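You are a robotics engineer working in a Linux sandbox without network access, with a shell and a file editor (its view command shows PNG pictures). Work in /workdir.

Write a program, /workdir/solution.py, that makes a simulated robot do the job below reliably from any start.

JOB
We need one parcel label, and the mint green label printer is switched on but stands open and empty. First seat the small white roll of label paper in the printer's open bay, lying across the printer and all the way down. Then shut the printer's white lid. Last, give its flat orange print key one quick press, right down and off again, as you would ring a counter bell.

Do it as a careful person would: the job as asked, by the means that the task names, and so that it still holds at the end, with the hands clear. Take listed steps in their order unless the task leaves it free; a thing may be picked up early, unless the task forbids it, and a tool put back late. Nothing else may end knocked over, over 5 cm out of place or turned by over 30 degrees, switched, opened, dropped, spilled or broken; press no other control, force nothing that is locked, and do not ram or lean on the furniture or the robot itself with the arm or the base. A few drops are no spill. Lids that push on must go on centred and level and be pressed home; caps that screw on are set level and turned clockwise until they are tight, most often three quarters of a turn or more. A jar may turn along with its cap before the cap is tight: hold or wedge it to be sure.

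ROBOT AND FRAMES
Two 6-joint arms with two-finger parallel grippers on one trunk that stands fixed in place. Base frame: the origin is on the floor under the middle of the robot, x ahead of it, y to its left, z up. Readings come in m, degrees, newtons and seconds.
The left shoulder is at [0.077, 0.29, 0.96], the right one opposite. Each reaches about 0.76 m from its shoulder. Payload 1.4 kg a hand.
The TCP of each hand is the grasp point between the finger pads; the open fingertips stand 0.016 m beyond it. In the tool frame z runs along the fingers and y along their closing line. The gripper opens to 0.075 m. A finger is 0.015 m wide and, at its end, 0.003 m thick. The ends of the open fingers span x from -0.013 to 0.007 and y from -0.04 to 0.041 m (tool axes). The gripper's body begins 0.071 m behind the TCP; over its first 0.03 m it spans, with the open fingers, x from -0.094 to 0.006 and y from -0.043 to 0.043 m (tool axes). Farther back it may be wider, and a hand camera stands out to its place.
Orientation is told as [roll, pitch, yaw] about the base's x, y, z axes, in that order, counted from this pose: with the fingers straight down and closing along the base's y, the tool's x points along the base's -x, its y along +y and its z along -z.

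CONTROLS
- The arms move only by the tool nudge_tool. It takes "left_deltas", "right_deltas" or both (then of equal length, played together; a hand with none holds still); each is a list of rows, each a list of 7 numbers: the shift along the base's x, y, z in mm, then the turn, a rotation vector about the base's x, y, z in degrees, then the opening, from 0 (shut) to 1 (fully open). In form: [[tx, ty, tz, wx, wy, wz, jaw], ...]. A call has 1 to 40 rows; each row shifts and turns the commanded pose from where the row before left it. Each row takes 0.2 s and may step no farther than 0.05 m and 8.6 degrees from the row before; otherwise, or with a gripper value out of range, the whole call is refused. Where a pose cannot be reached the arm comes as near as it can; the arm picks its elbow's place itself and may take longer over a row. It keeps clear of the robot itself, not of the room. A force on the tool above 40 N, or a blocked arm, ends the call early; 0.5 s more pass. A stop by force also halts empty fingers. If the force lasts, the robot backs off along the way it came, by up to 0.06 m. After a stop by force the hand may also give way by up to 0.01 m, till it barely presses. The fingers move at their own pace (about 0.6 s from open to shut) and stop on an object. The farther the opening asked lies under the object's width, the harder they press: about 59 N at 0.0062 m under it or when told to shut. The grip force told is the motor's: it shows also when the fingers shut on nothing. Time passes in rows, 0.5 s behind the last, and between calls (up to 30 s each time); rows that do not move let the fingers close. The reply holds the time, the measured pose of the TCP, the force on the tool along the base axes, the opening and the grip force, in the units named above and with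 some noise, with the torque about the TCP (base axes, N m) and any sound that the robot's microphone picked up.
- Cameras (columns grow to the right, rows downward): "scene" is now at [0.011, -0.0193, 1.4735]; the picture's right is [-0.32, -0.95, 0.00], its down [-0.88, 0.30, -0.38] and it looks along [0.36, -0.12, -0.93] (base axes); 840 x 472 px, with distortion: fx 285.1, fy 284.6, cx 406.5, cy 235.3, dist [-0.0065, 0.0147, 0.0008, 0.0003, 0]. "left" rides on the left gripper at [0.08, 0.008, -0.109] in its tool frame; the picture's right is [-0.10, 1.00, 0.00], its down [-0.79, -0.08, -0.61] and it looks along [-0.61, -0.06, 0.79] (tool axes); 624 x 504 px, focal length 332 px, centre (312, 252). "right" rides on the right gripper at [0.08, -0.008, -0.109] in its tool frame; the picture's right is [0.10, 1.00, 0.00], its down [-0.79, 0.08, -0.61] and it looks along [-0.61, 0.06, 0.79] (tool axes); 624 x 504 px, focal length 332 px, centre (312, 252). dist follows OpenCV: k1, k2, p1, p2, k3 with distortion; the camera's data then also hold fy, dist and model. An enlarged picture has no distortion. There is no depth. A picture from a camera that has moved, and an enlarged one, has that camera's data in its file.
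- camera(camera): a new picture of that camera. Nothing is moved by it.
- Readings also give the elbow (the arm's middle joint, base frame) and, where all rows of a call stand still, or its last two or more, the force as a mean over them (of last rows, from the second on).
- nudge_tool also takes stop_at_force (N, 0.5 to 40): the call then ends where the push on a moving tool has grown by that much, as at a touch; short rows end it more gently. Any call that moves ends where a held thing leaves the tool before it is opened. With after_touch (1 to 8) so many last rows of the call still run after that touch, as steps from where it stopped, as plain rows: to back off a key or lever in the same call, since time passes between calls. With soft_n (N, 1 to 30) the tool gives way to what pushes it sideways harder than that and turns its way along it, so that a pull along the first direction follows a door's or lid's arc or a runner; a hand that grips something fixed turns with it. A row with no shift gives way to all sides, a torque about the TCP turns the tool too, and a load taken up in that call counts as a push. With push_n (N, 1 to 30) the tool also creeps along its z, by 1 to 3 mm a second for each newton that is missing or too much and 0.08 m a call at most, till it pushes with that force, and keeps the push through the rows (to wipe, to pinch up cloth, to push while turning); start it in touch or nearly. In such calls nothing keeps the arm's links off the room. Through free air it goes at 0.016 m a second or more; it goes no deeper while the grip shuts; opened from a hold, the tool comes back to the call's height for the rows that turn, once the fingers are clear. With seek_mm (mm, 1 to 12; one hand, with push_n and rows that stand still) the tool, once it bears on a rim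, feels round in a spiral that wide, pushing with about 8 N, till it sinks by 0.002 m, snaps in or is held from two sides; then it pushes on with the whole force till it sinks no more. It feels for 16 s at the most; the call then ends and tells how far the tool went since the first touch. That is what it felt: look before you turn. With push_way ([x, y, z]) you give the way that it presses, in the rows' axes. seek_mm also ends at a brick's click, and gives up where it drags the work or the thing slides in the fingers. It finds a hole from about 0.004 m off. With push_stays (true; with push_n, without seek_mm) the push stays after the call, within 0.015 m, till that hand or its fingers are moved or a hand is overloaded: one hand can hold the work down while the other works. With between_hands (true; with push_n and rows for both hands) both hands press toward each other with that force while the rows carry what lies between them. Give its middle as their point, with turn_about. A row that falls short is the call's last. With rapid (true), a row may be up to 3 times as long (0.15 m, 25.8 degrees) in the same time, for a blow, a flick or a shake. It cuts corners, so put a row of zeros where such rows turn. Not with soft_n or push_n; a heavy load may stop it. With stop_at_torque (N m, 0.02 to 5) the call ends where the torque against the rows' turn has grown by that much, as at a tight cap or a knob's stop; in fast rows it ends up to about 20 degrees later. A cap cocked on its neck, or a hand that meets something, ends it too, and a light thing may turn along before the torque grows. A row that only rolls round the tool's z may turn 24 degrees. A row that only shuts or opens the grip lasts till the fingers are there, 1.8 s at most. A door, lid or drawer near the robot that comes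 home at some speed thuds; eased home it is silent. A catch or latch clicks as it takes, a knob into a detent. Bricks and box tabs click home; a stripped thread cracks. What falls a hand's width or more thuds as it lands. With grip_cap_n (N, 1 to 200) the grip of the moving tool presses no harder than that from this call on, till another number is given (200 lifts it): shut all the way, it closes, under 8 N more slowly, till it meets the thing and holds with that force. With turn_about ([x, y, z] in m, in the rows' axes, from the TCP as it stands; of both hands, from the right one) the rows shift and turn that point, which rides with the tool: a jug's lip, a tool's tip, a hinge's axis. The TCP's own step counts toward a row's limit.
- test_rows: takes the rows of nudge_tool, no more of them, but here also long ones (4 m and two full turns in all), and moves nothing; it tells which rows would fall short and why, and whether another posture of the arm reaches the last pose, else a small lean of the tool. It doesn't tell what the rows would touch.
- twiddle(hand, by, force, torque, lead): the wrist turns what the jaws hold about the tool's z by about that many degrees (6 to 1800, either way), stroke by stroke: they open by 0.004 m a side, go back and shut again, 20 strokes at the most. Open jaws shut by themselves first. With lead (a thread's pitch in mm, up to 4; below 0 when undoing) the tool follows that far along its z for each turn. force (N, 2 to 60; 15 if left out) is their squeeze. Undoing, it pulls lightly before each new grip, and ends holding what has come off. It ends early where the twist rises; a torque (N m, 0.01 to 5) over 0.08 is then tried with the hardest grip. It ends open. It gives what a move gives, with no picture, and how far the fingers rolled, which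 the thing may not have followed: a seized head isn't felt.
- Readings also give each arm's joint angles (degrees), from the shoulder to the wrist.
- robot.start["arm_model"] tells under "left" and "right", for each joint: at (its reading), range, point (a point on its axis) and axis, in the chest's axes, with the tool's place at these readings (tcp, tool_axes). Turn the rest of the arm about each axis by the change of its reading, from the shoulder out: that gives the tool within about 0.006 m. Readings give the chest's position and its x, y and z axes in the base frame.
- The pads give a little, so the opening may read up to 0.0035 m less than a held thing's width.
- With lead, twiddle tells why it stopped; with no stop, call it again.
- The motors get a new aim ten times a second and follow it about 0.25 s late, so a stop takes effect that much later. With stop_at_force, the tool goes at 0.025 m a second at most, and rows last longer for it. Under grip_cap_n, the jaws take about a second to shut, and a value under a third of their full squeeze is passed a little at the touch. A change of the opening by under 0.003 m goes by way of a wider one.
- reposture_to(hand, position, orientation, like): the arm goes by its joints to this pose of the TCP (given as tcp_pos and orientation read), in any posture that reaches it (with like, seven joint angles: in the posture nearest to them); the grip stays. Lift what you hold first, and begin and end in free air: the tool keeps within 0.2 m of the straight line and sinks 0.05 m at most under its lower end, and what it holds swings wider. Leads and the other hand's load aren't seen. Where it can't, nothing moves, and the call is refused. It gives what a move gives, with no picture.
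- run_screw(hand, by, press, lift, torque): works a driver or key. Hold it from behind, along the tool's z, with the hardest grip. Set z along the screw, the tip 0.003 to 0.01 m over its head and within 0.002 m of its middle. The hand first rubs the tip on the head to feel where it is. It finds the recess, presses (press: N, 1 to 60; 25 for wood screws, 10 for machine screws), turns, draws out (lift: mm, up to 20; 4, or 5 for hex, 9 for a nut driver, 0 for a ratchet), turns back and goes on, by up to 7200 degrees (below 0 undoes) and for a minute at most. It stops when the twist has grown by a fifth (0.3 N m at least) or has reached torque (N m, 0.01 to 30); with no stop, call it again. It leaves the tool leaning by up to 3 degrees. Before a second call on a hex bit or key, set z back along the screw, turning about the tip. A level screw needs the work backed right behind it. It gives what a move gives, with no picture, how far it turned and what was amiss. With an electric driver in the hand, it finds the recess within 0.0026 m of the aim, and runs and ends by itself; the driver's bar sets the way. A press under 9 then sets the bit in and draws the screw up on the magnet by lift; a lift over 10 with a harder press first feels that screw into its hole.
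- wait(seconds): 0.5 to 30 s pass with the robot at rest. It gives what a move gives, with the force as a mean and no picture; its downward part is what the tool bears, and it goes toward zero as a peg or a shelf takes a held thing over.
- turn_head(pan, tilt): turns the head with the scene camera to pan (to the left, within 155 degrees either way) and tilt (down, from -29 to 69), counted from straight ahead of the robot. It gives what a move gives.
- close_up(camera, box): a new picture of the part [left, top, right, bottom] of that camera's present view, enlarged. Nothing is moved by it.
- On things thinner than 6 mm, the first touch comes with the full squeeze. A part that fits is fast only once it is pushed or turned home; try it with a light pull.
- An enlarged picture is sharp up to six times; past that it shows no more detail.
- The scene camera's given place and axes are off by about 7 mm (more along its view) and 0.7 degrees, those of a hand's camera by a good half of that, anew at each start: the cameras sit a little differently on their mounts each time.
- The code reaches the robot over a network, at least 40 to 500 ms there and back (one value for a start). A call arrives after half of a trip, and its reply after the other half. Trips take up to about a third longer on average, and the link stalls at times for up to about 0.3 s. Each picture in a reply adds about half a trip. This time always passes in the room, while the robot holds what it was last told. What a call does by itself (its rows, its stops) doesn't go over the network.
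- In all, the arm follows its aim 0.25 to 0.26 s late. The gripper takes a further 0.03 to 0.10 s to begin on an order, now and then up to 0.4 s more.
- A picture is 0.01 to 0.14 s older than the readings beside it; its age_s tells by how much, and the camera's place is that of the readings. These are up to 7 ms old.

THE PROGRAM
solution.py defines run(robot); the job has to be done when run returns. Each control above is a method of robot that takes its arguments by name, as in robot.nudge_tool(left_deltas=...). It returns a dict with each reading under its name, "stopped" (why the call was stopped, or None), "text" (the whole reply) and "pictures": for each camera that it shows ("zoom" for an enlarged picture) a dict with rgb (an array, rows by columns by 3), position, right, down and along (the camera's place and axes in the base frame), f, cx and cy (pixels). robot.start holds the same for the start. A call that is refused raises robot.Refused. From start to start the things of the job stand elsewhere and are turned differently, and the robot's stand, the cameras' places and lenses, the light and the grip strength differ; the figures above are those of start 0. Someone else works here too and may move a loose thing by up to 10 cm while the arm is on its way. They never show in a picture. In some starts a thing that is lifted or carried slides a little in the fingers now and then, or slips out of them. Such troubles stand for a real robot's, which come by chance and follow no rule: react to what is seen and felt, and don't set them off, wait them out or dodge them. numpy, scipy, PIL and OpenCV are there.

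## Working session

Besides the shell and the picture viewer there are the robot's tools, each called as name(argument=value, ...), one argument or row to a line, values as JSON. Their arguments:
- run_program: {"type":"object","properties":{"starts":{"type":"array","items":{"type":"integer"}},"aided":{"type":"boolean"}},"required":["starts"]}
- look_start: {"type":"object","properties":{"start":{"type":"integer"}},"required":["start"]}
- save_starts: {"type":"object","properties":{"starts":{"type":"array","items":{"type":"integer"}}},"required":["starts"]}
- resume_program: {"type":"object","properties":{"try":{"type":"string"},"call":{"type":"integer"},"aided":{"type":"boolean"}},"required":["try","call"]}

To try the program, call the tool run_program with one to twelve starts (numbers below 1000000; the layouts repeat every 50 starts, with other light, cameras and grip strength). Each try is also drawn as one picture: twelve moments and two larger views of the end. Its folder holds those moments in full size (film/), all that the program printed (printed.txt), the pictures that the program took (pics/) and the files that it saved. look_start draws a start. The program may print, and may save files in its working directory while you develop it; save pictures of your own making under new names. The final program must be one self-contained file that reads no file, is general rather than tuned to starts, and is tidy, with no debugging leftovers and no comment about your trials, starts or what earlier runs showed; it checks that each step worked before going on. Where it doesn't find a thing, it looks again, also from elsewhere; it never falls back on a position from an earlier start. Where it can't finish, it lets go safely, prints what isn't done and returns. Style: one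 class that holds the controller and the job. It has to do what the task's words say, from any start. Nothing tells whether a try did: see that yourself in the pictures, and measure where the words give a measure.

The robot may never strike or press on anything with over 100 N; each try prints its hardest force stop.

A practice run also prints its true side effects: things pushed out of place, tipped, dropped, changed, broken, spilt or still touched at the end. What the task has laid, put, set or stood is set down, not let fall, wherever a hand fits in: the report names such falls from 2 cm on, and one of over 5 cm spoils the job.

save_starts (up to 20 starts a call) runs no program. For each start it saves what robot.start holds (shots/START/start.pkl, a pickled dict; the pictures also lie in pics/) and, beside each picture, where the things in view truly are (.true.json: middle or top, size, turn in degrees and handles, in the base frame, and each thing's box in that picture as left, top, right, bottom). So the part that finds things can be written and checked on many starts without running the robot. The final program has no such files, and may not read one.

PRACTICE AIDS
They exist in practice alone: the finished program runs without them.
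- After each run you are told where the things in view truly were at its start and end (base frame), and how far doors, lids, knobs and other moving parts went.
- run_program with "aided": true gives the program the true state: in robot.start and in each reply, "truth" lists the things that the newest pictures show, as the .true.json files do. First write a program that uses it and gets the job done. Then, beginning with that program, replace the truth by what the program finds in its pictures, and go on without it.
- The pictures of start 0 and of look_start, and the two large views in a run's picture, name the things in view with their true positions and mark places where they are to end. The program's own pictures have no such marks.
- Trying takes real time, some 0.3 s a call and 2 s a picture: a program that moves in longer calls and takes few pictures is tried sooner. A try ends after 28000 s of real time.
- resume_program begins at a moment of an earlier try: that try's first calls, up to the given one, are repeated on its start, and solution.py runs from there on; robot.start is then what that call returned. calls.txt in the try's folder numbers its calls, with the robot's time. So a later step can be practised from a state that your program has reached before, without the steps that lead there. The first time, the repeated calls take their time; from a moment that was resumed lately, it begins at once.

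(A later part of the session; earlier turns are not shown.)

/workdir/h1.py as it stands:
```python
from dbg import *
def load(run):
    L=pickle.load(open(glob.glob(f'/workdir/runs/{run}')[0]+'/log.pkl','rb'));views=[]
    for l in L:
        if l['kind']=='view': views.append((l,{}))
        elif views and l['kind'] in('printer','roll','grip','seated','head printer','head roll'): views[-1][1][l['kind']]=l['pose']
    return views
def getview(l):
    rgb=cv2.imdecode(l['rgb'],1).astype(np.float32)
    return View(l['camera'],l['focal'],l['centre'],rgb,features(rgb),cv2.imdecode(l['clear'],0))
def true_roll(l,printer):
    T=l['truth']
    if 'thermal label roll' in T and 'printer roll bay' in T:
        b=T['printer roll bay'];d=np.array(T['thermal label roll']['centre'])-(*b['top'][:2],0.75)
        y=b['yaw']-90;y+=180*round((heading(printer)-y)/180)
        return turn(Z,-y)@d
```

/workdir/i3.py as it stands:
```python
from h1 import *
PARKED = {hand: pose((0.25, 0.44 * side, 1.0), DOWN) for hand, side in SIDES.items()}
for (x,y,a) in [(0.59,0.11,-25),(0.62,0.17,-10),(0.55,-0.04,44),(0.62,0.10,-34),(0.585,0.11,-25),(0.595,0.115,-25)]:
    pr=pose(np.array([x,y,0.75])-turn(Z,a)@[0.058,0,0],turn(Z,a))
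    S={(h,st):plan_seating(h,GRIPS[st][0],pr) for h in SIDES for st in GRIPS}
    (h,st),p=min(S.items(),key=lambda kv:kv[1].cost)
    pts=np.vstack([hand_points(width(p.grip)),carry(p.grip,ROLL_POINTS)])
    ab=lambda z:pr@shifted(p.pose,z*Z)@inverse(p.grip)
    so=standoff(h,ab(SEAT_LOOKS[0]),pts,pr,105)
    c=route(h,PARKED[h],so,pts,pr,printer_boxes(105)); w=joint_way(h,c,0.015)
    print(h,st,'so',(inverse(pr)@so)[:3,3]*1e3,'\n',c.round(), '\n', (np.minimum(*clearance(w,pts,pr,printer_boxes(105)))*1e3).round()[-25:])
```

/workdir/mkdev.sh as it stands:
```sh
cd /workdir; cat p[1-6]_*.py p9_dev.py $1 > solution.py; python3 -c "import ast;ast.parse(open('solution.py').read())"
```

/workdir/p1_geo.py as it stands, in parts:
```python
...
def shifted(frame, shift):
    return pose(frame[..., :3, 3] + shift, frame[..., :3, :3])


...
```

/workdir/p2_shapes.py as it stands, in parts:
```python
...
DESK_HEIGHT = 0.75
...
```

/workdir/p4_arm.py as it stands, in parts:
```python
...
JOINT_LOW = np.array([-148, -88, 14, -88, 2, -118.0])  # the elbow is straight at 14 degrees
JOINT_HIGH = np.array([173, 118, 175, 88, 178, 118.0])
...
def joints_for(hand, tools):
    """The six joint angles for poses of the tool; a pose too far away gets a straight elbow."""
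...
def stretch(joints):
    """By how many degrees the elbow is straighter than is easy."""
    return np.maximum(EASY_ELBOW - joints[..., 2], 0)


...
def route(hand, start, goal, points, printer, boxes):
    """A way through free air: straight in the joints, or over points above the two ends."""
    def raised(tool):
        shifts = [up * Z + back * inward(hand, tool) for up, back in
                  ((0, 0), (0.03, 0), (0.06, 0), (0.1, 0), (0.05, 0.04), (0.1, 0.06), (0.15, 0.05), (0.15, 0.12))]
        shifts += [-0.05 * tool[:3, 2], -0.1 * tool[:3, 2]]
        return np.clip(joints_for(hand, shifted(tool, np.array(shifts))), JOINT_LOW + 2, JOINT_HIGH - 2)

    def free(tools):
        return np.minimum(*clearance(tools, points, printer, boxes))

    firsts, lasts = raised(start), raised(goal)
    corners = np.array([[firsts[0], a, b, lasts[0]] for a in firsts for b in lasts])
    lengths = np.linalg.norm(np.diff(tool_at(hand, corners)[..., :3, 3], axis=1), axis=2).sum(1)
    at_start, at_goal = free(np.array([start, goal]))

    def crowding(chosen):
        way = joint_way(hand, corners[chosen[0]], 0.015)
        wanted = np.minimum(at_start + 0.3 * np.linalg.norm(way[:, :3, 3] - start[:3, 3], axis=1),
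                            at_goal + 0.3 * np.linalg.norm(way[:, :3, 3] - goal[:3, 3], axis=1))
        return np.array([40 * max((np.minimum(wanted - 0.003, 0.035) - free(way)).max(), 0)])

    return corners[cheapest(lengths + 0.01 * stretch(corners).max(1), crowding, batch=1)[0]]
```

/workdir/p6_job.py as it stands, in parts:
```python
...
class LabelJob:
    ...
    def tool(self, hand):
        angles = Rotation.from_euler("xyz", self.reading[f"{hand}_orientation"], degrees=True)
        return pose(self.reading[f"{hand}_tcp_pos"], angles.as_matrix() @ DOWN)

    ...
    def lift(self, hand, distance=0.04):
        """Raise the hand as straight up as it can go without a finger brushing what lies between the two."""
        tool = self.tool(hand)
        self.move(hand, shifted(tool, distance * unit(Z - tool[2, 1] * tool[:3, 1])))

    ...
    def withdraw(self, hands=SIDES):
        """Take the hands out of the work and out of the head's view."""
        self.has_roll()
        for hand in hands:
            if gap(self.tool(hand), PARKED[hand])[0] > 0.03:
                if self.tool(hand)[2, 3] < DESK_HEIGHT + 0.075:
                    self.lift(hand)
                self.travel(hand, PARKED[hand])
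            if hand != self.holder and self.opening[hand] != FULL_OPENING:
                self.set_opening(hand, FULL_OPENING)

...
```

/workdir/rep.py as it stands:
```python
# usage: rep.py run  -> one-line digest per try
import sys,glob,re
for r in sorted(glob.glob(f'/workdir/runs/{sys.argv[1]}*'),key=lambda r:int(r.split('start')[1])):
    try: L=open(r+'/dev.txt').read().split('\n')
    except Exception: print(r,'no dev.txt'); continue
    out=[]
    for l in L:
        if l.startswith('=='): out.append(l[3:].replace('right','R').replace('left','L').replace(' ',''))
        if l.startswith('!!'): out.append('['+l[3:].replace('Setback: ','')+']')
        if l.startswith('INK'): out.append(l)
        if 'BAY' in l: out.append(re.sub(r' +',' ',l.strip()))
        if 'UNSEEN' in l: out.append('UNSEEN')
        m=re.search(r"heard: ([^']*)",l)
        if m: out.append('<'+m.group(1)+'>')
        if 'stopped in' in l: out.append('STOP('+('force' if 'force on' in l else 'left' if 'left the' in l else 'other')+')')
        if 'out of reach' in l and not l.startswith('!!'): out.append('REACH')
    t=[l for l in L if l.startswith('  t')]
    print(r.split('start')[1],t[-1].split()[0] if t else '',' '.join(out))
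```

```bash
cd /workdir && python3 - <<'E'
s=open('p4_arm.py').read()
old=s[s.index("        shifts += [-0.05 * tool"):s.index("    def free(tools):")]
new='''        joints = joints_for(hand, shifted(tool, np.array(shifts + [-0.05 * tool[:3, 2], -0.1 * tool[:3, 2]])))
        by_shoulder = joints[0] - np.outer((5, 10), np.eye(6)[1])
        return np.clip(np.vstack([joints, by_shoulder]), JOINT_LOW + 2, JOINT_HIGH - 2)

'''
s=s.replace(old,new)
s=s.replace("lengths + 0.01 * stretch(corners).max(1)","lengths + (stretch(corners).max(1) / 25) ** 2")
open('p4_arm.py','w').write(s)
E
python3 i3.py; sed -n '/^def route/,$p' p4_arm.py
```

```text
left 0 so [ 0.      2.7423 95.5   ] 
 [[-31.   0. 100.  80.  90. -31.]
 [-31.   0. 100.  80.  90. -31.]
 [ 24.  51.  44.  76.  90. -91.]
 [ 24.  61.  44.  76.  90. -91.]] 
 [40. 40. 40. 40. 40. 40. 40. 40. 40. 40. 40. 40. 40. 40. 40. 40. 40. 40. 40. 40. 40. 40. 40. 33. 26.]
left 0 so [ -0.2878  -2.7423 101.4925] 
 [[-31.   0. 100.  80.  90. -31.]
 [-31.   0. 100.  80.  90. -31.]
 [  9.  51.  42.  74.  90.  89.]
 [  9.  61.  42.  74.  90.  89.]] 
 [40. 40. 40. 40. 40. 40. 40. 40. 40. 40. 40. 40. 40. 40. 40. 40. 40. 40. 40. 40. 40. 40. 40. 33. 25.]
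right 0 so [ -0.      -2.7423 125.5   ] 
 [[ -31.    0.  100.   80.   90.  -31.]
 [ -31.   -5.  100.   80.   90.  -31.]
 [  31.   50.   48.   77.   90. -103.]
 [  31.   55.   48.   77.   90. -103.]] 
 [40. 40. 40. 40. 40. 40. 40. 40. 40. 40. 40. 40. 40. 40. 40. 40. 39. 37. 37. 40. 40. 40. 40. 40. 34.]
left -20 so [-57.6858 -15.6243 189.9032] 
 [[-31.   0. 100.  80.  90. -31.]
 [-31.   0. 100.  80.  90. -31.]
 [ 30.  45.  56.  77. 110. -94.]
 [ 30.  45.  56.  77. 110. -94.]] 
 [40. 40. 40. 40. 40. 40. 40. 40. 40. 40. 40. 40. 40. 40. 40. 40. 40. 40. 40. 40. 40. 40. 39. 35. 35.]
left 0 so [ 0.      2.7423 95.5   ] 
 [[-31.   0. 100.  80.  90. -31.]
 [-31.   0. 100.  80.  90. -31.]
 [ 24.  49.  47.  74.  90. -91.]
 [ 24.  59.  47.  74.  90. -91.]] 
 [40. 40. 40. 40. 40. 40. 40. 40. 40. 40. 40. 40. 40. 40. 40. 40. 40. 40. 40. 40. 40. 40. 40. 33. 26.]
left 0 so [ 0.      2.7423 95.5   ] 
 [[-31.   0. 100.  80.  90. -31.]
 [-31.   0. 100.  80.  90. -31.]
 [ 23.  52.  41.  77.  90. -92.]
 [ 23.  62.  41.  77.  90. -92.]] 
 [40. 40. 40. 40. 40. 40. 40. 40. 40. 40. 40. 40. 40. 40. 40. 40. 40. 40. 40. 40. 40. 40. 40. 33. 26.]
def route(hand, start, goal, points, printer, boxes):
    """A way through free air: straight in the joints, or over points above the two ends."""
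    def raised(tool):
        shifts = [up * Z + back * inward(hand, tool) for up, back in
                  ((0, 0), (0.03, 0), (0.06, 0), (0.1, 0), (0.05, 0.04), (0.1, 0.06), (0.15, 0.05), (0.15, 0.12))]
        joints = joints_for(hand, shifted(tool, np.array(shifts + [-0.05 * tool[:3, 2], -0.1 * tool[:3, 2]])))
        by_shoulder = joints[0] - np.outer((5, 10), np.eye(6)[1])
        return np.clip(np.vstack([joints, by_shoulder]), JOINT_LOW + 2, JOINT_HIGH - 2)

    def free(tools):
        return np.minimum(*clearance(tools, points, printer, boxes))

    firsts, lasts = raised(start), raised(goal)
    corners = np.array([[firsts[0], a, b, lasts[0]] for a in firsts for b in lasts])
    lengths = np.linalg.norm(np.diff(tool_at(hand, corners)[..., :3, 3], axis=1), axis=2).sum(1)
    at_start, at_goal = free(np.array([start, goal]))

    def crowding(chosen):
        way = joint_way(hand, corners[chosen[0]], 0.015)
        wanted = np.minimum(at_start + 0.3 * np.linalg.norm(way[:, :3, 3] - start[:3, 3], axis=1),
                            at_goal + 0.3 * np.linalg.norm(way[:, :3, 3] - goal[:3, 3], axis=1))
        return np.array([40 * max((np.minimum(wanted - 0.003, 0.035) - free(way)).max(), 0)])

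    return corners[cheapest(lengths + (stretch(corners).max(1) / 25) ** 2, crowding, batch=1)[0]]
```

```bash
cd /workdir && python3 - <<'E'
s=open('p6_job.py').read()
old='''                if self.tool(hand)[2, 3] < DESK_HEIGHT + 0.075:
                    self.lift(hand)
'''
new='''                height = self.tool(hand)[2, 3] - DESK_HEIGHT
                if height < 0.075:
                    self.lift(hand, min(0.08 - height, 0.04))
'''
assert old in s
open('p6_job.py','w').write(s.replace(old,new))
E
sh mkdev.sh
```

```text
(no output)
```

run_program(
  starts=[29,79,80,78,75,76,72,63,55,87],
  aided=true,
)

```text
start 29: the program ran to its end; ended at 124 s after 60 calls; force stops 0; side effects: none; picture: runs/032_start29/film.png
truly, at the start (base frame, m): thermal label roll middle [0.619, -0.164, 0.766], turned 180.0 degrees; printer roll bay top [0.459, 0.027, 0.762], turned 59.0 degrees; printer roll lid middle [0.413, 0.055, 0.846], turned to 105.0 degrees (shut 0.0, open 105.0); print key middle [0.539, 0.012, 0.813], slid to -0.0 (shut 0.0, open 0.002); printer power switch middle [0.506, -0.015, 0.813], slid to 0.012 (shut 0.0, open 0.012); label printer middle [0.509, -0.003, 0.779], turned 59.0 degrees
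truly, at the end (base frame, m): printer roll bay top [0.459, 0.027, 0.762], turned 59.0 degrees; printer roll lid middle [0.457, 0.028, 0.802], turned to -0.0 degrees (shut 0.0, open 105.0); print key middle [0.539, 0.012, 0.814], slid to -0.0 (shut 0.0, open 0.002)
truly, parts that move: printer roll lid turns from 0 (shut) to 105 (open) degrees: 105 at the start, -0 to 105 on the way, -0 at the end; print key slides from 0 (shut) to 2 (open) mm: -0 at the start, -0 to -0 on the way, -0 at the end; printer power switch slides from 0 (shut) to 12 (open) mm: 12 at the start, 12 to 12 on the way, 12 at the end

start 79: the program ran to its end; ended at 114 s after 57 calls; force stops 0; side effects: none; picture: runs/032_start79/film.png
truly, at the start (base frame, m): thermal label roll middle [0.619, -0.164, 0.766], turned 180.0 degrees; printer roll bay top [0.459, 0.027, 0.762], turned 59.0 degrees; printer roll lid middle [0.413, 0.055, 0.846], turned to 105.0 degrees (shut 0.0, open 105.0); print key middle [0.539, 0.012, 0.813], slid to -0.0 (shut 0.0, open 0.002); printer power switch middle [0.506, -0.015, 0.813], slid to 0.012 (shut 0.0, open 0.012); label printer middle [0.509, -0.003, 0.779], turned 59.0 degrees
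truly, at the end (base frame, m): printer roll bay top [0.459, 0.027, 0.762], turned 59.0 degrees; printer roll lid middle [0.457, 0.028, 0.802], turned to -0.0 degrees (shut 0.0, open 105.0); print key middle [0.539, 0.012, 0.814], slid to -0.0 (shut 0.0, open 0.002)
truly, parts that move: printer roll lid turns from 0 (shut) to 105 (open) degrees: 105 at the start, -0 to 105 on the way, -0 at the end; print key slides from 0 (shut) to 2 (open) mm: -0 at the start, -0 to -0 on the way, -0 at the end; printer power switch slides from 0 (shut) to 12 (open) mm: 12 at the start, 12 to 12 on the way, 12 at the end

start 80: the program ran to its end; ended at 205 s after 97 calls; force stops 0; side effects: none; picture: runs/032_start80/film.png
truly, at the start (base frame, m): thermal label roll middle [0.587, -0.208, 0.766], turned 23.0 degrees; printer roll bay top [0.6, 0.125, 0.762], turned -154.0 degrees; printer roll lid middle [0.624, 0.078, 0.846], turned to 105.0 degrees (shut 0.0, open 105.0); print key middle [0.541, 0.182, 0.813], slid to -0.0 (shut 0.0, open 0.002); printer power switch middle [0.583, 0.186, 0.813], slid to 0.012 (shut 0.0, open 0.012); label printer middle [0.574, 0.178, 0.779], turned -154.0 degrees
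truly, at the end (base frame, m): printer roll bay top [0.6, 0.125, 0.762], turned -154.0 degrees; printer roll lid middle [0.601, 0.124, 0.802], turned to -0.0 degrees (shut 0.0, open 105.0); print key middle [0.541, 0.181, 0.814], slid to -0.0 (shut 0.0, open 0.002)
truly, parts that move: printer roll lid turns from 0 (shut) to 105 (open) degrees: 105 at the start, -0 to 105 on the way, -0 at the end; print key slides from 0 (shut) to 2 (open) mm: -0 at the start, -0 to -0 on the way, -0 at the end; printer power switch slides from 0 (shut) to 12 (open) mm: 12 at the start, 12 to 12 on the way, 12 at the end

start 78: the program ran to its end; ended at 129 s after 63 calls; force stops 0; side effects: none; picture: runs/032_start78/film.png
truly, at the start (base frame, m): thermal label roll middle [0.481, -0.297, 0.766], turned -84.0 degrees; printer roll bay top [0.583, 0.014, 0.762], turned 21.0 degrees; printer roll lid middle [0.564, 0.063, 0.846], turned to 105.0 degrees (shut 0.0, open 105.0); print key middle [0.636, -0.048, 0.813], slid to -0.0 (shut 0.0, open 0.002); printer power switch middle [0.593, -0.048, 0.813], slid to 0.012 (shut 0.0, open 0.012); label printer middle [0.603, -0.041, 0.779], turned 21.0 degrees
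truly, at the end (base frame, m): thermal label roll middle [0.584, 0.015, 0.778], turned 21.0 degrees; printer roll bay top [0.583, 0.014, 0.762], turned 21.0 degrees; printer roll lid middle [0.582, 0.015, 0.802], turned to -0.0 degrees (shut 0.0, open 105.0); print key middle [0.636, -0.048, 0.814], slid to -0.0 (shut 0.0, open 0.002)
truly, parts that move: printer roll lid turns from 0 (shut) to 105 (open) degrees: 105 at the start, -0 to 105 on the way, -0 at the end; print key slides from 0 (shut) to 2 (open) mm: -0 at the start, -0 to -0 on the way, -0 at the end; printer power switch slides from 0 (shut) to 12 (open) mm: 12 at the start, 12 to 12 on the way, 12 at the end; wax warmer switch slides from 0 (shut) to 12 (open) mm: 0 at the start, 0 to 0 on the way, 0 at the end

start 75: the program ran to its end; ended at 151 s after 84 calls; force stops 0; side effects: none; picture: runs/032_start75/film.png
truly, at the start (base frame, m): thermal label roll middle [0.588, -0.148, 0.766], turned -97.0 degrees; printer roll bay top [0.487, 0.069, 0.762], turned 121.0 degrees; printer roll lid middle [0.441, 0.042, 0.846], turned to 105.0 degrees (shut 0.0, open 105.0); print key middle [0.538, 0.133, 0.813], slid to -0.0 (shut 0.0, open 0.002); printer power switch middle [0.546, 0.091, 0.813], slid to 0.012 (shut 0.0, open 0.012); label printer middle [0.537, 0.099, 0.779], turned 121.0 degrees
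truly, at the end (base frame, m): printer roll bay top [0.487, 0.069, 0.762], turned 121.0 degrees; printer roll lid middle [0.485, 0.069, 0.802], turned to -0.0 degrees (shut 0.0, open 105.0); print key middle [0.538, 0.133, 0.814], slid to -0.0 (shut 0.0, open 0.002)
truly, parts that move: printer roll lid turns from 0 (shut) to 105 (open) degrees: 105 at the start, -0 to 105 on the way, -0 at the end; print key slides from 0 (shut) to 2 (open) mm: -0 at the start, -0 to -0 on the way, -0 at the end; printer power switch slides from 0 (shut) to 12 (open) mm: 12 at the start, 12 to 12 on the way, 12 at the end

start 76: the program ran to its end; ended at 202 s after 117 calls; force stops 0; side effects: none; picture: runs/032_start76/film.png
truly, at the start (base frame, m): thermal label roll middle [0.547, -0.177, 0.766], turned 27.0 degrees; printer roll bay top [0.614, 0.094, 0.762], turned -27.0 degrees; printer roll lid middle [0.638, 0.141, 0.846], turned to 105.0 degrees (shut 0.0, open 105.0); print key middle [0.603, 0.013, 0.813], slid to -0.0 (shut 0.0, open 0.002); printer power switch middle [0.575, 0.045, 0.813], slid to 0.012 (shut 0.0, open 0.012); label printer middle [0.587, 0.042, 0.779], turned -27.0 degrees
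truly, at the end (base frame, m): printer roll bay top [0.614, 0.095, 0.762], turned -27.0 degrees; printer roll lid middle [0.614, 0.096, 0.802], turned to -0.0 degrees (shut 0.0, open 105.0); print key middle [0.603, 0.014, 0.814], slid to -0.0 (shut 0.0, open 0.002)
truly, parts that move: printer roll lid turns from 0 (shut) to 105 (open) degrees: 105 at the start, -0 to 105 on the way, -0 at the end; print key slides from 0 (shut) to 2 (open) mm: -0 at the start, -0 to -0 on the way, -0 at the end; printer power switch slides from 0 (shut) to 12 (open) mm: 12 at the start, 12 to 12 on the way, 12 at the end; wax warmer switch slides from 0 (shut) to 12 (open) mm: 0 at the start, 0 to 0 on the way, 0 at the end

start 72: the program ran to its end; ended at 224 s after 119 calls; force stops 0; side effects: none; picture: runs/032_start72/film.png
truly, at the start (base frame, m): thermal label roll middle [0.545, -0.282, 0.766], turned 159.0 degrees; printer roll bay top [0.559, -0.033, 0.762], turned 140.0 degrees; printer roll lid middle [0.525, -0.073, 0.846], turned to 105.0 degrees (shut 0.0, open 105.0); print key middle [0.586, 0.044, 0.813], slid to -0.0 (shut 0.0, open 0.002); printer power switch middle [0.607, 0.007, 0.813], slid to 0.012 (shut 0.0, open 0.012); label printer middle [0.596, 0.012, 0.779], turned 140.0 degrees
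truly, at the end (base frame, m): printer roll bay top [0.558, -0.033, 0.762], turned 140.0 degrees; printer roll lid middle [0.557, -0.034, 0.802], turned to -0.0 degrees (shut 0.0, open 105.0); print key middle [0.586, 0.044, 0.814], slid to -0.0 (shut 0.0, open 0.002)
truly, parts that move: printer roll lid turns from 0 (shut) to 105 (open) degrees: 105 at the start, -0 to 105 on the way, -0 at the end; print key slides from 0 (shut) to 2 (open) mm: -0 at the start, -0 to -0 on the way, -0 at the end; printer power switch slides from 0 (shut) to 12 (open) mm: 12 at the start, 12 to 12 on the way, 12 at the end; wax warmer switch slides from 0 (shut) to 12 (open) mm: 0 at the start, 0 to 0 on the way, 0 at the end

start 63: the program ran to its end; ended at 120 s after 61 calls; force stops 0; side effects: none; picture: runs/032_start63/film.png
truly, at the start (base frame, m): thermal label roll middle [0.601, -0.145, 0.766], turned 99.0 degrees; printer roll bay top [0.624, 0.032, 0.762], turned -145.0 degrees; printer roll lid middle [0.655, -0.012, 0.846], turned to 105.0 degrees (shut 0.0, open 105.0); print key middle [0.557, 0.079, 0.813], slid to -0.0 (shut 0.0, open 0.002); printer power switch middle [0.599, 0.089, 0.813], slid to 0.012 (shut 0.0, open 0.012); label printer middle [0.591, 0.08, 0.779], turned -145.0 degrees
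truly, at the end (base frame, m): printer roll bay top [0.625, 0.031, 0.762], turned -144.0 degrees; printer roll lid middle [0.626, 0.03, 0.802], turned to -0.0 degrees (shut 0.0, open 105.0); print key middle [0.557, 0.078, 0.814], slid to -0.0 (shut 0.0, open 0.002)
truly, parts that move: printer roll lid turns from 0 (shut) to 105 (open) degrees: 105 at the start, -0 to 105 on the way, -0 at the end; print key slides from 0 (shut) to 2 (open) mm: -0 at the start, -0 to -0 on the way, -0 at the end; printer power switch slides from 0 (shut) to 12 (open) mm: 12 at the start, 12 to 12 on the way, 12 at the end; wax warmer switch slides from 0 (shut) to 12 (open) mm: 0 at the start, 0 to 0 on the way, 0 at the end

start 55: the program ran to its end; ended at 125 s after 62 calls; force stops 0; side effects: none; picture: runs/032_start55/film.png
truly, at the start (base frame, m): thermal label roll middle [0.548, -0.271, 0.766], turned 86.0 degrees; printer roll bay top [0.615, -0.003, 0.762], turned 6.0 degrees; printer roll lid middle [0.61, 0.049, 0.846], turned to 105.0 degrees (shut 0.0, open 105.0); print key middle [0.65, -0.077, 0.813], slid to -0.0 (shut 0.0, open 0.002); printer power switch middle [0.609, -0.066, 0.813], slid to 0.012 (shut 0.0, open 0.012); label printer middle [0.621, -0.061, 0.779], turned 6.0 degrees
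truly, at the end (base frame, m): thermal label roll middle [0.616, -0.003, 0.778], turned 5.0 degrees; printer roll bay top [0.615, -0.003, 0.762], turned 6.0 degrees; printer roll lid middle [0.615, -0.002, 0.802], turned to -0.0 degrees (shut 0.0, open 105.0); print key middle [0.65, -0.077, 0.814], slid to -0.0 (shut 0.0, open 0.002)
truly, parts that move: printer roll lid turns from 0 (shut) to 105 (open) degrees: 105 at the start, -0 to 105 on the way, -0 at the end; print key slides from 0 (shut) to 2 (open) mm: -0 at the start, -0 to -0 on the way, -0 at the end; printer power switch slides from 0 (shut) to 12 (open) mm: 12 at the start, 12 to 12 on the way, 12 at the end; wax warmer switch slides from 0 (shut) to 12 (open) mm: 0 at the start, 0 to 0 on the way, 0 at the end

start 87: the program ran to its end; ended at 313 s after 145 calls; force stops 0; side effects: none; picture: runs/032_start87/film.png
truly, at the start (base frame, m): thermal label roll middle [0.492, -0.242, 0.766], turned -92.0 degrees; printer roll bay top [0.611, 0.097, 0.762], turned -131.0 degrees; printer roll lid middle [0.652, 0.063, 0.846], turned to 105.0 degrees (shut 0.0, open 105.0); print key middle [0.535, 0.126, 0.813], slid to -0.0 (shut 0.0, open 0.002); printer power switch middle [0.572, 0.147, 0.813], slid to 0.012 (shut 0.0, open 0.012); label printer middle [0.567, 0.135, 0.779], turned -131.0 degrees
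truly, at the end (base frame, m): printer roll bay top [0.611, 0.097, 0.762], turned -130.0 degrees; printer roll lid middle [0.612, 0.096, 0.802], turned to -0.0 degrees (shut 0.0, open 105.0); print key middle [0.535, 0.126, 0.814], slid to -0.0 (shut 0.0, open 0.002)
truly, parts that move: printer roll lid turns from 0 (shut) to 105 (open) degrees: 105 at the start, -0 to 105 on the way, -0 at the end; print key slides from 0 (shut) to 2 (open) mm: -0 at the start, -0 to -0 on the way, -0 at the end; printer power switch slides from 0 (shut) to 12 (open) mm: 12 at the start, 12 to 12 on the way, 12 at the end; wax warmer switch slides from 0 (shut) to 12 (open) mm: 0 at the start, 0 to 0 on the way, 0 at the end
```

```bash
cd /workdir; python3 rep.py 032 | cut -c1-900; for r in runs/032*; do echo $r $(grep -o " e [0-9]*" $r/dev.txt | awk '{print $2}' | sort -n | head -3); done
```

```text
29 t124.1 pickR25 seatR BAY [-1.1 -0.1 29.1] [-0.3 -0.1] True true [-1.9 1.2 28. ] shut_lid <click> tap_key <click> INK True
55 t124.8 pickR40 seatR BAY [-0.5 0.9 27.8] [0.2 0.3] True true [ 0.1 1. 28. ] shut_lid <click> tap_key <click> INK True
63 t119.7 pickR45 seatR BAY [ 1.7 -2.1 28. ] [ 0. -0.1] True true [ 1.8 -2.6 28. ] shut_lid <click> tap_key <click> INK True
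72 t223.8 pickR10 [the roll is not where it was.] pickR15 lay_downL30 pickL30 seatL [the bay is out of reach.] lay_downL40 pickL30 seatL BAY [-1.5 0.2 27.9] [ 0.1 -0.8] True true [-1.4 0.1 28. ] shut_lid <click> tap_key <click> INK True
75 t150.7 pickRends lay_downL10 pickL10 seatL BAY [ 1.7 -1.3 27.7] [-0.1 -0.2] True true [ 2.2 -0.2 28. ] shut_lid <click> tap_key <click> INK True
76 t202.0 pickR10 [the roll is not where it was.] pickR5 lay_downL30 pickL30 seatL [the roll does not go in between its guides.] seatL BAY [-1.8 1.6 27.9] [-0.1 0.9] True true [-0.9 1.8 28. ] shut_lid <click> tap_key <click> INK None peer_at INK True
78 t128.7 pickR35 seatR BAY [-1.1 1.2 28.4] [-0.2 0.4] True true [-0.6 1.3 28. ] shut_lid <click> tap_key <click> INK True
79 t113.6 pickR25 seatR BAY [-0.7 1. 27.8] [0.3 0.4] True true [-1. 1.7 28. ] shut_lid <click> tap_key <click> INK True
80 t205.1 pickR15 [the roll is not where it was.] pickR10 lay_downL30 pickL30 seatL BAY [-0.3 -2.2 27.7] [ 0.9 -0.1] True true [ 0. -2.2 28. ] shut_lid <click> tap_key <click> INK True
87 t312.6 pickR10 [the roll is not where it was.] pickLends STOP(left) [the arm was stopped on its way.] pickLends [the roll cannot be grasped where it lies.] pickLends [the roll cannot be grasped where it lies.] pickR5 STOP(left) [the arm was stopped on its way.] pickR15 lay_downLends pickLends seatL UNSEEN BAY [-1.7 -1.1 27.9] [-0.8 -0.4] True true [-1.5 -1.3 28. ] shut_lid <click> tap_key <click> INK True
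runs/032_start29 40 41 43
runs/032_start55 46 47 49
runs/032_start63 50 52 53
runs/032_start72 39 41 41
runs/032_start75 44 44 44
runs/032_start76 43 44 44
runs/032_start78 43 44 45
runs/032_start79 42 42 43
runs/032_start80 39 43 43
runs/032_start87 16 21 23
```

```bash
cd /workdir && cut -c1-200 runs/032_start87/dev.txt | head -110
```

```text
view 0 head 
view 1 zoom  <0.88/696> head printer [608.8 105.  748.1] y139.2 [0. 0.] lid 105.0
view 2 zoom  <0.92/105> head roll [ 487.5 -234.4  763.4] y87.7 [-0.1 -0. ]
== pick right 10
  t17.7 r n15 d [ 238  224 -146] Fz -0.4 op 0.0751 e 78   miss [-1.5  0.5  1.1]
view 3 right 0.99 <0.88/99> roll [ 519.2 -193.6  766. ] y79.1 [-0.1 -0. ]
  t20.3 r n6 d [ 32  34 -51] Fz 0.8 op 0.052 e 66   miss [-1.2 -0.7 -0.5]
view 4 right 0.99 <0.49/55>
!! Setback: the roll is not where it was.
  t22.1 r n2 d [ 3 -2 34] Fz -1.8 op 0.052 e 62   miss [ 2.  -1.  -0.7]
  t26.0 r n16 d [-273 -255  163] Fz -0.2 op 0.052 e 100   miss [ 1.9 -1.  -0.1]
  t27.0 r n1 d [0 0 0] Fz 0.7 op 0.0749 e 100  
view 5 head 
view 6 zoom  <0.87/693> head printer [608.9 105.  748.2] y139.2 [0. 0.] lid 105.0
view 7 zoom  <1.00/78> head roll [ 530.2 -153.8  764.1] y74.4 [-0.1  0. ]
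== pick left ends
  t43.7 l n25 d [ 209 -574 -164] Fz 0.2 op 0.075 e 73   miss [-1.4  1.1  0.1]
view 8 left 0.84 <0.92/72> roll [ 534.  -174.   782.3] y73.3 [-1.8  0.1]
  t45.9 l n5 d [ 41 -28 -21] Fz 0.8 op 0.0721 e 49   miss [ 0.6 -0.6 -0.5]
view 9 left 0.89 <0.91/71> roll [ 532.7 -172.3  780.1] y75.7 [-1.2 -0. ]
  t50.2 l n15 d [ 24  -4 -25] Fz 1.1 op 0.0721 e 28   miss [ 0.8 -0.3  0.8]
  t52.8 l n1 d [0 0 0] Fz 1.8 op 0.0517 e 28  
  t55.3 l n17 d [ 0 -3 40] Fz -2.2 op 0.0074 e 23 stopped in row 10 (left hand): the held thing left the tool; the commanded pose is now the 
!! Setback: the arm was stopped on its way.
  t56.4 l n1 d [0 0 0] Fz -1.7 op 0.0153 e 21  
  t59.0 l n9 d [ 0  3 -1] Fz -0.6 op 0.0153 e 16   miss [0.3 1.4 2.8]
  t73.8 l n61 d [-273  607  182] Fz -1.0 op 0.0153 e 98   miss [4.9 0.8 6.5]
  t75.1 l n1 d [0 0 0] Fz 1.4 op 0.0747 e 98  
view 10 head 
view 11 zoom  <0.88/696> head printer [608.9 105.  748.1] y139.2 [0. 0.] lid 105.0
view 12 zoom  <1.00/78> head roll [ 539.1 -158.   764.1] y74.1 [-0.1  0. ]
== pick left ends
  t91.8 l n25 d [ 215 -578 -168] Fz 0.8 op 0.0747 e 70   miss [-0.7 -0.2  3.6]
view 13 left 0.89 <0.88/69> roll [ 542.3 -177.7  782.5] y74.8 [-1.4  0. ]
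!! Setback: the roll cannot be grasped where it lies.
  t98.2 l n25 d [-217  578  163] Fz -0.6 op 0.0747 e 100   miss [ 1.8 -0.7  1. ]
view 14 head 
view 15 zoom  <0.88/699> head printer [608.9 105.  748.1] y139.2 [0. 0.] lid 105.0
view 16 zoom  <1.00/78> head roll [ 539.1 -158.   764.1] y74.1 [-0.1  0. ]
== pick left ends
  t114.6 l n25 d [ 217 -577 -165] Fz 0.2 op 0.0747 e 69   miss [-2.1 -1.7  1.3]
view 17 left 0.89 <0.91/71> roll [ 541.5 -179.4  782.7] y73.5 [-1.8  0.1]
!! Setback: the roll cannot be grasped where it lies.
  t121.0 l n25 d [-217  579  164] Fz 0.3 op 0.0747 e 100   miss [2.1 1.3 0.4]
view 18 head 
view 19 zoom  <0.88/698> head printer [608.9 105.  748.1] y139.2 [0. 0.] lid 105.0
view 20 zoom  <1.00/78> head roll [ 539.1 -158.   764.1] y74.1 [-0.1  0. ]
== pick right 5
  t135.8 r n16 d [ 279  274 -145] Fz -0.2 op 0.0749 e 53   miss [-0.1  0.   1.3]
view 21 right 0.99 <0.97/110> roll [ 544.1 -162.3  765.8] y74.9 [ 1.6 -0. ]
  t138.1 r n5 d [  9  -3 -55] Fz 0.5 op 0.0518 e 55   miss [-2.5 -0.5 -3.4]
  t139.0 r n1 d [ 6  3 14] Fz -2.4 op 0.0518 e 54   miss [-0.   0.2 -2. ]
view 22 right 0.99 <0.97/110> roll [ 544.2 -164.4  766.5] y74.7 [1.8 0. ]
  t140.9 r n3 d [ -4  -3 -47] Fz 1.5 op 0.0518 e 55   miss [ 0.8 -0.2  1.1]
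  t143.0 r n1 d [0 0 0] Fz 1.7 op 0.0318 e 55  
  t145.5 r n4 d [ 3  3 55] Fz -0.5 op 0.0 e 52 stopped in row 4 (right hand): the held thing left the tool; the commanded pose is now the 
!! Setback: the arm was stopped on its way.
  t146.4 r n1 d [0 0 0] Fz -0.4 op 0.0082 e 52  
  t147.5 r n2 d [ 0  1 24] Fz -2.4 op 0.0082 e 51   miss [-0.5 -0.3 -3.6]
  t151.4 r n16 d [-292 -275  164] Fz 1.1 op 0.0082 e 99   miss [2.1 0.7 2.4]
  t152.7 r n1 d [0 0 0] Fz 0.0 op 0.0749 e 99  
view 23 head 
view 24 zoom  <0.88/698> head printer [608.8 105.  748.1] y139.2 [0. 0.] lid 105.0
view 25 zoom  <1.00/78> head roll [ 539.3 -157.9  763.8] y74.9 [0. 0.]
== pick right 15
  t167.3 r n15 d [ 281  257 -149] Fz -0.6 op 0.0749 e 59   miss [-1.8 -0.5  2.1]
view 26 right 0.99 <0.97/110> roll [ 544.5 -161.4  765.5] y75.4 [ 1.8 -0. ]
  t170.1 r n5 d [ 10  12 -52] Fz 1.2 op 0.0519 e 59   miss [0.6 1.2 0.2]
view 27 right 0.99 <0.98/110> roll [ 544.  -161.2  765.3] y75.7 [ 2.3 -0. ]
  t172.1 r n3 d [ -3   7 -37] Fz 1.0 op 0.0519 e 60   miss [-1.  -0.5  0.2]
  t173.7 r n1 d [0 0 0] Fz 1.9 op 0.0309 e 60  
  t175.2 r n4 d [ 5 -1 52] Fz -2.3 op 0.0309 e 56   miss [-0.6 -0.7 -3.3]
view 28 right 0.99 grip [-3.1  0.1  5.6] y-0.0 [-12.8  -0. ]
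    ROLL [-118.1  246.6   52.1] [-25.4  -1.8] true [-119.8  243.    51. ]
== lay_down left ends
  t179.6 r n15 d [-93 195 -23] Fz -0.9 op 0.0309 e 46   miss [-0.8 -1.3 -1.4]
view 29 right 0.99 grip [-1.4 -0.   5. ] y-0.4 [-11.4  -0.1]
    ROLL [ 73.1 158.8  44.9] [53.3 -1.2] true [ 71.2 155.9  43. ]
  t184.0 r n5 d [  4   1 -19] Fz 0.2 op 0.0309 e 46   miss [ 0.3  1.2 -0. ]
  t185.0 r n2 d [-2 -2 -9] Fz 3.2 op 0.0309 e 46   miss [0.5 1.3 2.9]
  t186.1 r n2 d [ 0  0 -7] Fz 5.7 op 0.0309 e 47   miss [0.6 1.4 9.6]
  t187.7 r n1 d [0 0 0] Fz 0.1 op 0.0377 e 47  
  t189.2 r n4 d [ 3  4 66] Fz -0.9 op 0.0377 e 42   miss [ 0.3 -0.2  0.1]
  t191.4 r n2 d [-1 -1 10] Fz 0.2 op 0.0377 e 39   miss [ 0.2 -0.1 -1.5]
  t198.5 r n20 d [-205 -472  168] Fz 1.4 op 0.0377 e 99   miss [1.9 0.1 2.9]
  t199.6 r n1 d [0 0 0] Fz 0.1 op 0.0749 e 99  
view 30 head 
view 31 zoom  <0.88/696> head printer [608.9 105.  748.1] y139.2 [0. 0.] lid 105.0
view 32 zoom  <0.96/109> head roll [452.7  36.9 763.6] y159.8 [-0.3 -0. ]
== pick left ends
  t213.7 l n16 d [ 203 -400 -134] Fz 0.4 op 0.0747 e 64   miss [-0.3  0.8  2.7]
view 33 left 0.89 <1.00/78> roll [457.7  21.6 768.2] y159.5 [-1.6 -0. ]
  t216.0 l n5 d [  6 -18 -51] Fz 0.6 op 0.0747 e 64   miss [ 1.3 -1.1 -0.3]
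view 34 left 0.89 <1.00/78> roll [455.1  19.6 767.6] y159.5 [-1.5 -0. ]
  t217.8 l n3 d [ -7   1 -39] Fz 3.4 op 0.0747 e 68   miss [-0.2  0.9 -0.2]
  t219.8 l n1 d [0 0 0] Fz 2.0 op 0.052 e 68  
  t221.2 l n4 d [ 5 -1 52] Fz -2.8 op 0.052 e 64   miss [ 0.2  1.  -3.8]
view 35 left 0.89 grip [ 5.1 -0.3 15.1] y89.4 [1. 0.]
    ROLL [ 75.  154.2  51.8] [53.6 -0.2] true [ 71.7 153.8  51. ]
== seat left
  t226.3 l n19 d [149  68  34] Fz 1.7 op 0.052 e 54   miss [-1.3 -0.7 -2.5]
view 36 left 0.89 printer [619.6  89.9 756. ] y139.6 [-2.9 -1.5] grip [ 5.4 -0.3 14.9] y89.6 [1.5 0. ]
    ROLL [ 0.9  6.1 98. ] [-0.5 -2.2] true [ 0.4  5.6 97. ]
  t228.1 l n3 d [  6   3 -13] Fz -1.3 op 0.052 e 58   miss [ 0.3  0.5 -0.8]
view 37 left 0.89 printer [618.6  91.  757.5] y139.6 [-2.8 -1.6] grip [ 5.4 -0.4 14.9] y89.8 [ 1.8 -0. ]
    ROLL [-1.  -0.4 74.6] [-0.  -0.5] true [-1.5 -1.3 74. ]
  t229.6 l n2 d [ -2   1 -27] Fz 0.4 op 0.052 e 61   miss [-0.6 -1.   1.7]
view 38 left 0.89 printer [616.8  88.6 757.1] y139.3 [-2.8 -1.6] grip [ 5.4 -0.4 14.8] y89.9 [ 2. -0.]
    ROLL [-0.2 -1.9 59.1] [ 0.  -0.1] true [-0.9 -2.1 59. ]
```

```bash
cd /workdir && grep -n "== seat" -A14 runs/032_start72/dev.txt | cut -c1-200 | head -24; echo; grep -n "== seat" -A45 runs/032_start76/dev.txt | cut -c1-200 | head -56
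```

```text
48:== seat left
49-  t87.5 l n15 d [131 -47  77] Fz -2.4 op 0.0308 e 39   miss [-0.9 -0.1 -1.1]
50-view 17 left 0.85 printer [553.8 -34.  746.2] y51.3 [-2.8  0.9] grip [ 0.5 -0.2  5.9] y-0.3 [-25.7  -0.1]
51-    ROLL [ -5.7  32.8 144.1] [ 0.4 -1.2] true [ -6.3  33.9 143. ]
52-!! Setback: the bay is out of reach.
53-== lay_down left 40
54-  t95.4 l n14 d [-103  192  -95] Fz -1.4 op 0.0307 e 110   miss [-2.9 -1.  -0.9]
55-view 18 left 0.85 grip [ 2.  -0.3  6.6] y-0.0 [-25.1  -0. ]
56-    ROLL [ 83.7 233.   44.4] [-56.   -3.3] true [ 72.6 237.1  44. ]
57-  t97.3 l n5 d [ -1   3 -26] Fz 1.5 op 0.0307 e 111   miss [0.4 0.3 1.7]
58-  t98.3 l n2 d [ 0 -1 -7] Fz 0.9 op 0.0307 e 111   miss [-0.1 -0.2  1.4]
59-  t99.3 l n2 d [ 0  1 -7] Fz 4.1 op 0.0307 e 111   miss [-0.   0.1  5.9]
60-  t100.5 l n3 d [ 0  0 -7] Fz 9.5 op 0.0307 e 111   miss [ 0.1 -0.2 12.5]
61-  t101.6 l n1 d [0 0 0] Fz 5.4 op 0.0379 e 111  
62-  t103.0 l n4 d [10 -4 59] Fz -2.2 op 0.0378 e 108   miss [ 2.7 -1.4  2.1]
--
79:== seat left
80-  t132.1 l n14 d [ 112 -188   55] Fz -0.7 op 0.0307 e 53   miss [1.6 2.4 2. ]
81-view 25 left 0.98 printer [554.6 -33.8 747.2] y51.1 [-2.9  0.8] grip [-0.6 -0.1  9.2] y-0.6 [-29.8  -0.3]
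82-    ROLL [  5.3  18.4 113.5] [ 0.4 -1.6] true [  5.3  20.1 113. ]
83-  t133.9 l n4 d [ 11 -15 -35] Fz 0.8 op 0.0307 e 41   miss [ 0.4  0.2 -0. ]
84-view 26 left 0.98 printer [555.4 -33.3 748.4] y51.3 [-2.9  0.9] grip [-0.5 -0.1  9.2] y-0.7 [-29.9  -0.3]
85-    ROLL [-0.5  0.2 75.7] [ 0.3 -0.1] true [-0.6  0.8 75. ]
86-  t136.5 l n2 d [ -2   1 -27] Fz 1.9 op 0.0307 e 44   miss [-1.7  0.8 -1.8]

52:== seat left
53-  t89.9 l n9 d [172  86  81] Fz -1.8 op 0.0309 e 43   miss [-0.5 -1.2  2.4]
54-view 18 left 0.97 printer [622.4  89.3 755.1] y-116.4 [-1.2  2.5] grip [ 0.8 -0.1  8.1] y-0.5 [-27.1  -0.2]
55-    ROLL [  7.1 -26.9 144.7] [-0.6  2.2] true [  7.4 -27.7 144. ]
56-  t92.8 l n4 d [ 30  -6 -65] Fz 0.0 op 0.0309 e 44   miss [-1.9  0.1  0.1]
57-view 19 left 0.97 printer [619.9  88.7 754.3] y-116.3 [-1.3  2.8] grip [ 0.7 -0.1  8.2] y-0.4 [-27.1  -0.2]
58-    ROLL [-1.1  0.8 77.8] [-0.2  0.5] true [-0.9 -0.5 77. ]
59-  t94.3 l n2 d [ -3   0 -30] Fz 0.1 op 0.0309 e 50   miss [-1.4  0.7 -4.8]
60-view 20 left 0.97 printer [618.2  88.3 754. ] y-116.4 [-1.1  2.9] grip [ 1.2 -0.1  7.8] y-0.4 [-27.2  -0.2]
61-    ROLL [-0.8 -1.  52.6] [-0.   0.5] true [-0.9 -0.5 52. ]
62-  t95.4 l n1 d [ 2 -3 16] Fz -2.3 op 0.0309 e 50   miss [ 0.2 -0.7 -4.2]
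63-view 21 left 0.97 printer [618.2  86.3 755.6] y-116.5 [-1.2  2.9] grip [ 1.1 -0.1  7.9] y-0.3 [-27.2  -0.1]
64-    ROLL [-1.3 -0.6 51.2] [0.2 0.3] true [-0.9 -0.5 51. ]
65-  t96.6 l n1 d [ 0 -3  6] Fz -0.9 op 0.0309 e 49   miss [-0.1  0.1  0.3]
66-view 22 left 0.97 printer [618.1  85.8 755.7] y-116.6 [-1.2  3. ] grip [ 0.7 -0.1  8.3] y-0.5 [-27.1  -0.2]
67-    ROLL [-0.5  0.3 57.1] [0.2 0.1] true [-0.9 -0.5 57. ]
68-  t98.2 l n3 d [ -3   3 -28] Fz 1.5 op 0.0309 e 50   miss [3.7 0.2 5.2]
69-view 23 left 0.97 printer [618.1  86.9 754.1] y-116.5 [-1.2  2.9] grip [ 0.9 -0.1  8.1] y-0.4 [-27.1  -0.2]
70-    ROLL [-1.   3.9 51.6] [ 0.1 -0.7] true [-0.9  4.  51. ]
71-  t99.6 l n2 d [ 2  0 11] Fz 1.3 op 0.0309 e 52   miss [ 6.6 -1.3  8.4]
72-view 24 left 0.97 printer [618.2  87.8 754.9] y-116.5 [-1.1  2.9] grip [ 0.5 -0.2  8.6] y-0.5 [-27.   -0.2]
73-    ROLL [-1.1  6.  51.1] [ 0.2 -2. ] true [-0.5  5.4 51. ]
74-  t101.2 l n3 d [-5  4 -6] Fz 0.7 op 0.0309 e 53   miss [ 7.7 -3.   8.2]
75-view 25 left 0.97 printer [618.1  87.8 754.8] y-116.5 [-1.1  2.9] grip [ 0.8 -0.2  8.2] y-0.4 [-27.1  -0.2]
76-    ROLL [-1.   4.5 51.2] [ 0.1 -2. ] true [-0.9  4.  51. ]
77-  t102.8 l n3 d [-2  1 -2] Fz 1.7 op 0.0309 e 54   miss [ 9.  -3.2  9.4]
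78-view 26 left 0.97 printer [618.2  88.1 754.7] y-116.4 [-1.   2.9] grip [ 1.1 -0.1  7.9] y-0.4 [-27.1  -0.2]
79-    ROLL [-1.   4.  51.1] [ 0.1 -2.2] true [-0.9  4.  51. ]
80-  t104.6 l n4 d [0 1 2] Fz 1.1 op 0.0309 e 55   miss [ 9.4 -3.7 10.1]
81-view 27 left 0.97 printer [618.2  88.4 754.5] y-116.4 [-1.2  2.8] grip [ 0.9 -0.2  8.1] y-0.3 [-27.1  -0.1]
82-    ROLL [-1.   3.2 50.9] [ 0.1 -2.6] true [-0.5  3.1 51. ]
83-  t106.4 l n4 d [-3  2 -5] Fz 1.8 op 0.0309 e 56   miss [ 9.6 -4.6 11. ]
84-view 28 left 0.97 printer [617.9  88.  754.2] y-116.4 [-1.2  2.8] grip [ 0.9 -0.2  8.2] y-0.3 [-27.   -0.1]
85-    ROLL [-0.9  2.2 50.7] [ 0.1 -2.7] true [-0.9  1.8 50. ]
86-  t108.0 l n3 d [ 1 -2 48] Fz -2.5 op 0.0309 e 54   miss [ 1.  -0.8  0.5]
87-!! Setback: the roll does not go in between its guides.
88:== seat left
89-  t110.3 l n3 d [-8  2 30] Fz -0.7 op 0.0309 e 52   miss [ 0.1  1.7 -1.6]
90-view 29 left 0.97 printer [620.3  87.6 755.5] y-116.4 [-1.2  2.6] grip [ 0.7 -0.1  8.2] y-0.5 [-27.   -0.2]
91-    ROLL [  0.5 -17.6 113.6] [0.5 0. ] true [  1.  -17.4 113. ]
92-  t112.2 l n4 d [ 18  -7 -37] Fz -1.7 op 0.0309 e 44   miss [2.1 0.  5.9]
93-view 30 left 0.97 printer [619.   88.1 754.3] y-116.2 [-1.2  2.8] grip [ 1.2 -0.1  7.8] y-0.3 [-27.2  -0.1]
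94-    ROLL [-1.3  3.2 84.2] [-0.1 -0.3] true [-0.9  4.  84. ]
95-  t113.8 l n3 d [ -3   1 -33] Fz 1.7 op 0.0309 e 50   miss [-1.6  0.1 -2.3]
96-view 31 left 0.97 printer [617.7  87.1 754.1] y-116.4 [-1.2  2.9] grip [ 1.  -0.1  8. ] y-0.5 [-27.1  -0.2]
97-    ROLL [-0.8 -0.4 54.8] [0.1 0.3] true [ 0.  0. 54.]
98-  t115.1 l n2 d [ -1  -1 -11] Fz 1.0 op 0.0309 e 51   miss [0.2 0.  2. ]
99-view 32 left 0.97 printer [617.1  86.6 753.7] y-116.4 [-1.2  2.8] grip [ 1.  -0.1  8. ] y-0.4 [-27.1  -0.2]
100-    ROLL [-0.9  0.6 47.3] [ 0.  -0.1] true [-0.9  1.8 47. ]
101-  t117.1 l n5 d [  0   0 -18] Fz 2.0 op 0.0309 e 52   miss [1.  0.1 1.8]
102-  t118.4 l n1 d [0 0 0] Fz 0.8 op 0.0376 e 52  
103-  t119.8 l n4 d [ 5 -4 60] Fz -2.6 op 0.0376 e 47   miss [2.1 0.8 0.1]
104-view 33 left 0.97 printer [618.3  85.9 755.7] y-116.4 [-1.1  2.9] tip [-2.   6.6 60. ] <0.90/70>
105-    BAY [-1.8  1.6 27.9] [-0.1  0.9] True true [-0.9  1.8 28. ]
106-  t125.7 l n19 d [-365  355  161] Fz 1.9 op 0.0376 e 99   miss [ 1.6 -0.7  3.5]
107-  t126.7 l n1 d [0 0 0] Fz 1.8 op 0.0748 e 99  
```

```bash
cd /workdir && ls runs/032_start87; ls runs | wc -l; grep -l "left the tool" runs/0[23]*/dev.txt | wc -l; ls runs/0[23]*/dev.txt | wc -l; grep -B3 "left the tool\|not between the fingers" runs/0[23]*/dev.txt | grep -v "^--" | cut -c1-130 | grep "left the\|not between\|op 0.0[0-2]" | sed 's/runs\///; s/\/dev.txt//' | head -60
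```

```text
calls.txt
dev.txt
film
film.png
log.pkl
pics
printed.txt
solution.py
99
5
71
024_start4:  t57.9 l n3 d [ 1 17 39] Fz 0.6 op 0.0001 e 58 stopped in row 3 (left hand): the held thing left the tool
028_start9:  t157.2 r n15 d [117 404  44] Fz -1.2 op 0.006 e 50 stopped in row 15 (right hand): the held thing left t
031_start29:  t26.4 r n4 d [ 4 -3 51] Fz -1.7 op 0.0002 e 40 stopped in row 4 (right hand): the held thing left the t
031_start29:  t27.4 r n8 d [-1 -4 35] Fz 0.6 op 0.0002 e 40 stopped in row 1 (right hand): the held thing left the to
031_start29-  t61.8 r n4 d [ 4 -3 53] Fz -2.0 op 0.0132 e 47   miss [-4.2  0.  -5.5]
031_start29-  t63.5 r n1 d [0 0 0] Fz -1.8 op 0.0209 e 47  
031_start29:!! Setback: the roll is not between the fingers.
031_start38:  t29.2 l n75 d [ 17 187  63] Fz 1.0 op 0.0002 e 35 stopped in row 8 (left hand): the held thing left the
032_start87:  t55.3 l n17 d [ 0 -3 40] Fz -2.2 op 0.0074 e 23 stopped in row 10 (left hand): the held thing left the 
032_start87:  t145.5 r n4 d [ 3  3 55] Fz -0.5 op 0.0 e 52 stopped in row 4 (right hand): the held thing left the too
```

```bash
cd /workdir && tail -14 runs/032_start79/calls.txt | cut -c1-400; tail -22 runs/032_start79/dev.txt | cut -c1-220
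```

```text
44 91.4 s camera
45 95.2 s nudge_tool
46 96.5 s nudge_tool
47 96.6 s camera
48 97.9 s nudge_tool
49 98.7 s nudge_tool
50 98.8 s camera
51 99.9 s nudge_tool
52 101.9 s nudge_tool
53 103.2 s nudge_tool
54 106.9 s wait
55 107.0 s camera
56 112.4 s nudge_tool
57 113.6 s nudge_tool
  t71.3 r n21 d [ 76 -43 -59] Fz 3.9 op 0.0 e 68  ['heard: click'] miss [0.1 0.2 7.3]
  t72.7 r n4 d [-4  0 61] Fz -2.5 op 0.0 e 67   miss [ 0.2 -0.3 -2.1]
  t77.4 r n20 d [-191 -446  131] Fz -0.8 op 0.0 e 99   miss [ 0.9 -1.   2.2]
  t78.8 r n1 d [0 0 0] Fz -0.3 op 0.0746 e 99  
view 14 head 
view 15 zoom  <0.87/472> head printer [449.6  18.3 750.2] y-31.2 [0. 0.] lid 0.0
== tap_key
  t91.3 r n21 d [ 261  441 -101] Fz -0.9 op 0.0746 e 70   miss [-1.8  0.7  2.1]
view 16 right 0.95 <0.92/241> printer [456.5  41.9 755.2] y-30.7 [-0.5  3.1] tip [ 73.    2.6 133.9]
  t95.2 r n1 d [0 0 0] Fz 0.5 op 0.0 e 69  
  t96.5 r n3 d [ 20  18 -22] Fz 1.1 op 0.0 e 61   miss [-0.5  0.5  1.7]
view 17 right 0.95 printer [456.8  40.9 754.9] y-30.8 [-0.5  3.1] tip [ 80.6  28.7 111.5]
  t97.9 r n2 d [  0  -3 -25] Fz 0.3 op 0.0 e 63   miss [-0.8  0.9 -2.6]
  t98.7 r n1 d [  1   0 -11] Fz 0.7 op 0.0 e 64   miss [ 0.8 -0.3 -2.3]
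view 18 right 0.95 printer [456.3  39.8 753.4] y-30.8 [-0.3  3.1] tip [82.9 28.8 80.6]
  t99.9 r n1 d [ 0  0 -4] Fz 1.6 op 0.0 e 65  
  t101.9 r n7 d [ 0  0 17] Fz -2.6 op 0.0 e 64  ['heard: click']
  t103.2 r n3 d [-1  2 32] Fz -2.5 op 0.0 e 62   miss [ 0.5 -0.5  1.1]
view 19 right 0.95 printer [455.9  42.2 754.4] y-30.7 [-0.3  3.2] tip [ 84.1  25.8 110.4]
INK True
  t112.4 r n22 d [-281 -458  113] Fz -0.1 op 0.0 e 99   miss [ 1.3 -0.9  1.6]
  t113.6 r n1 d [0 0 0] Fz -0.2 op 0.0753 e 99  
```

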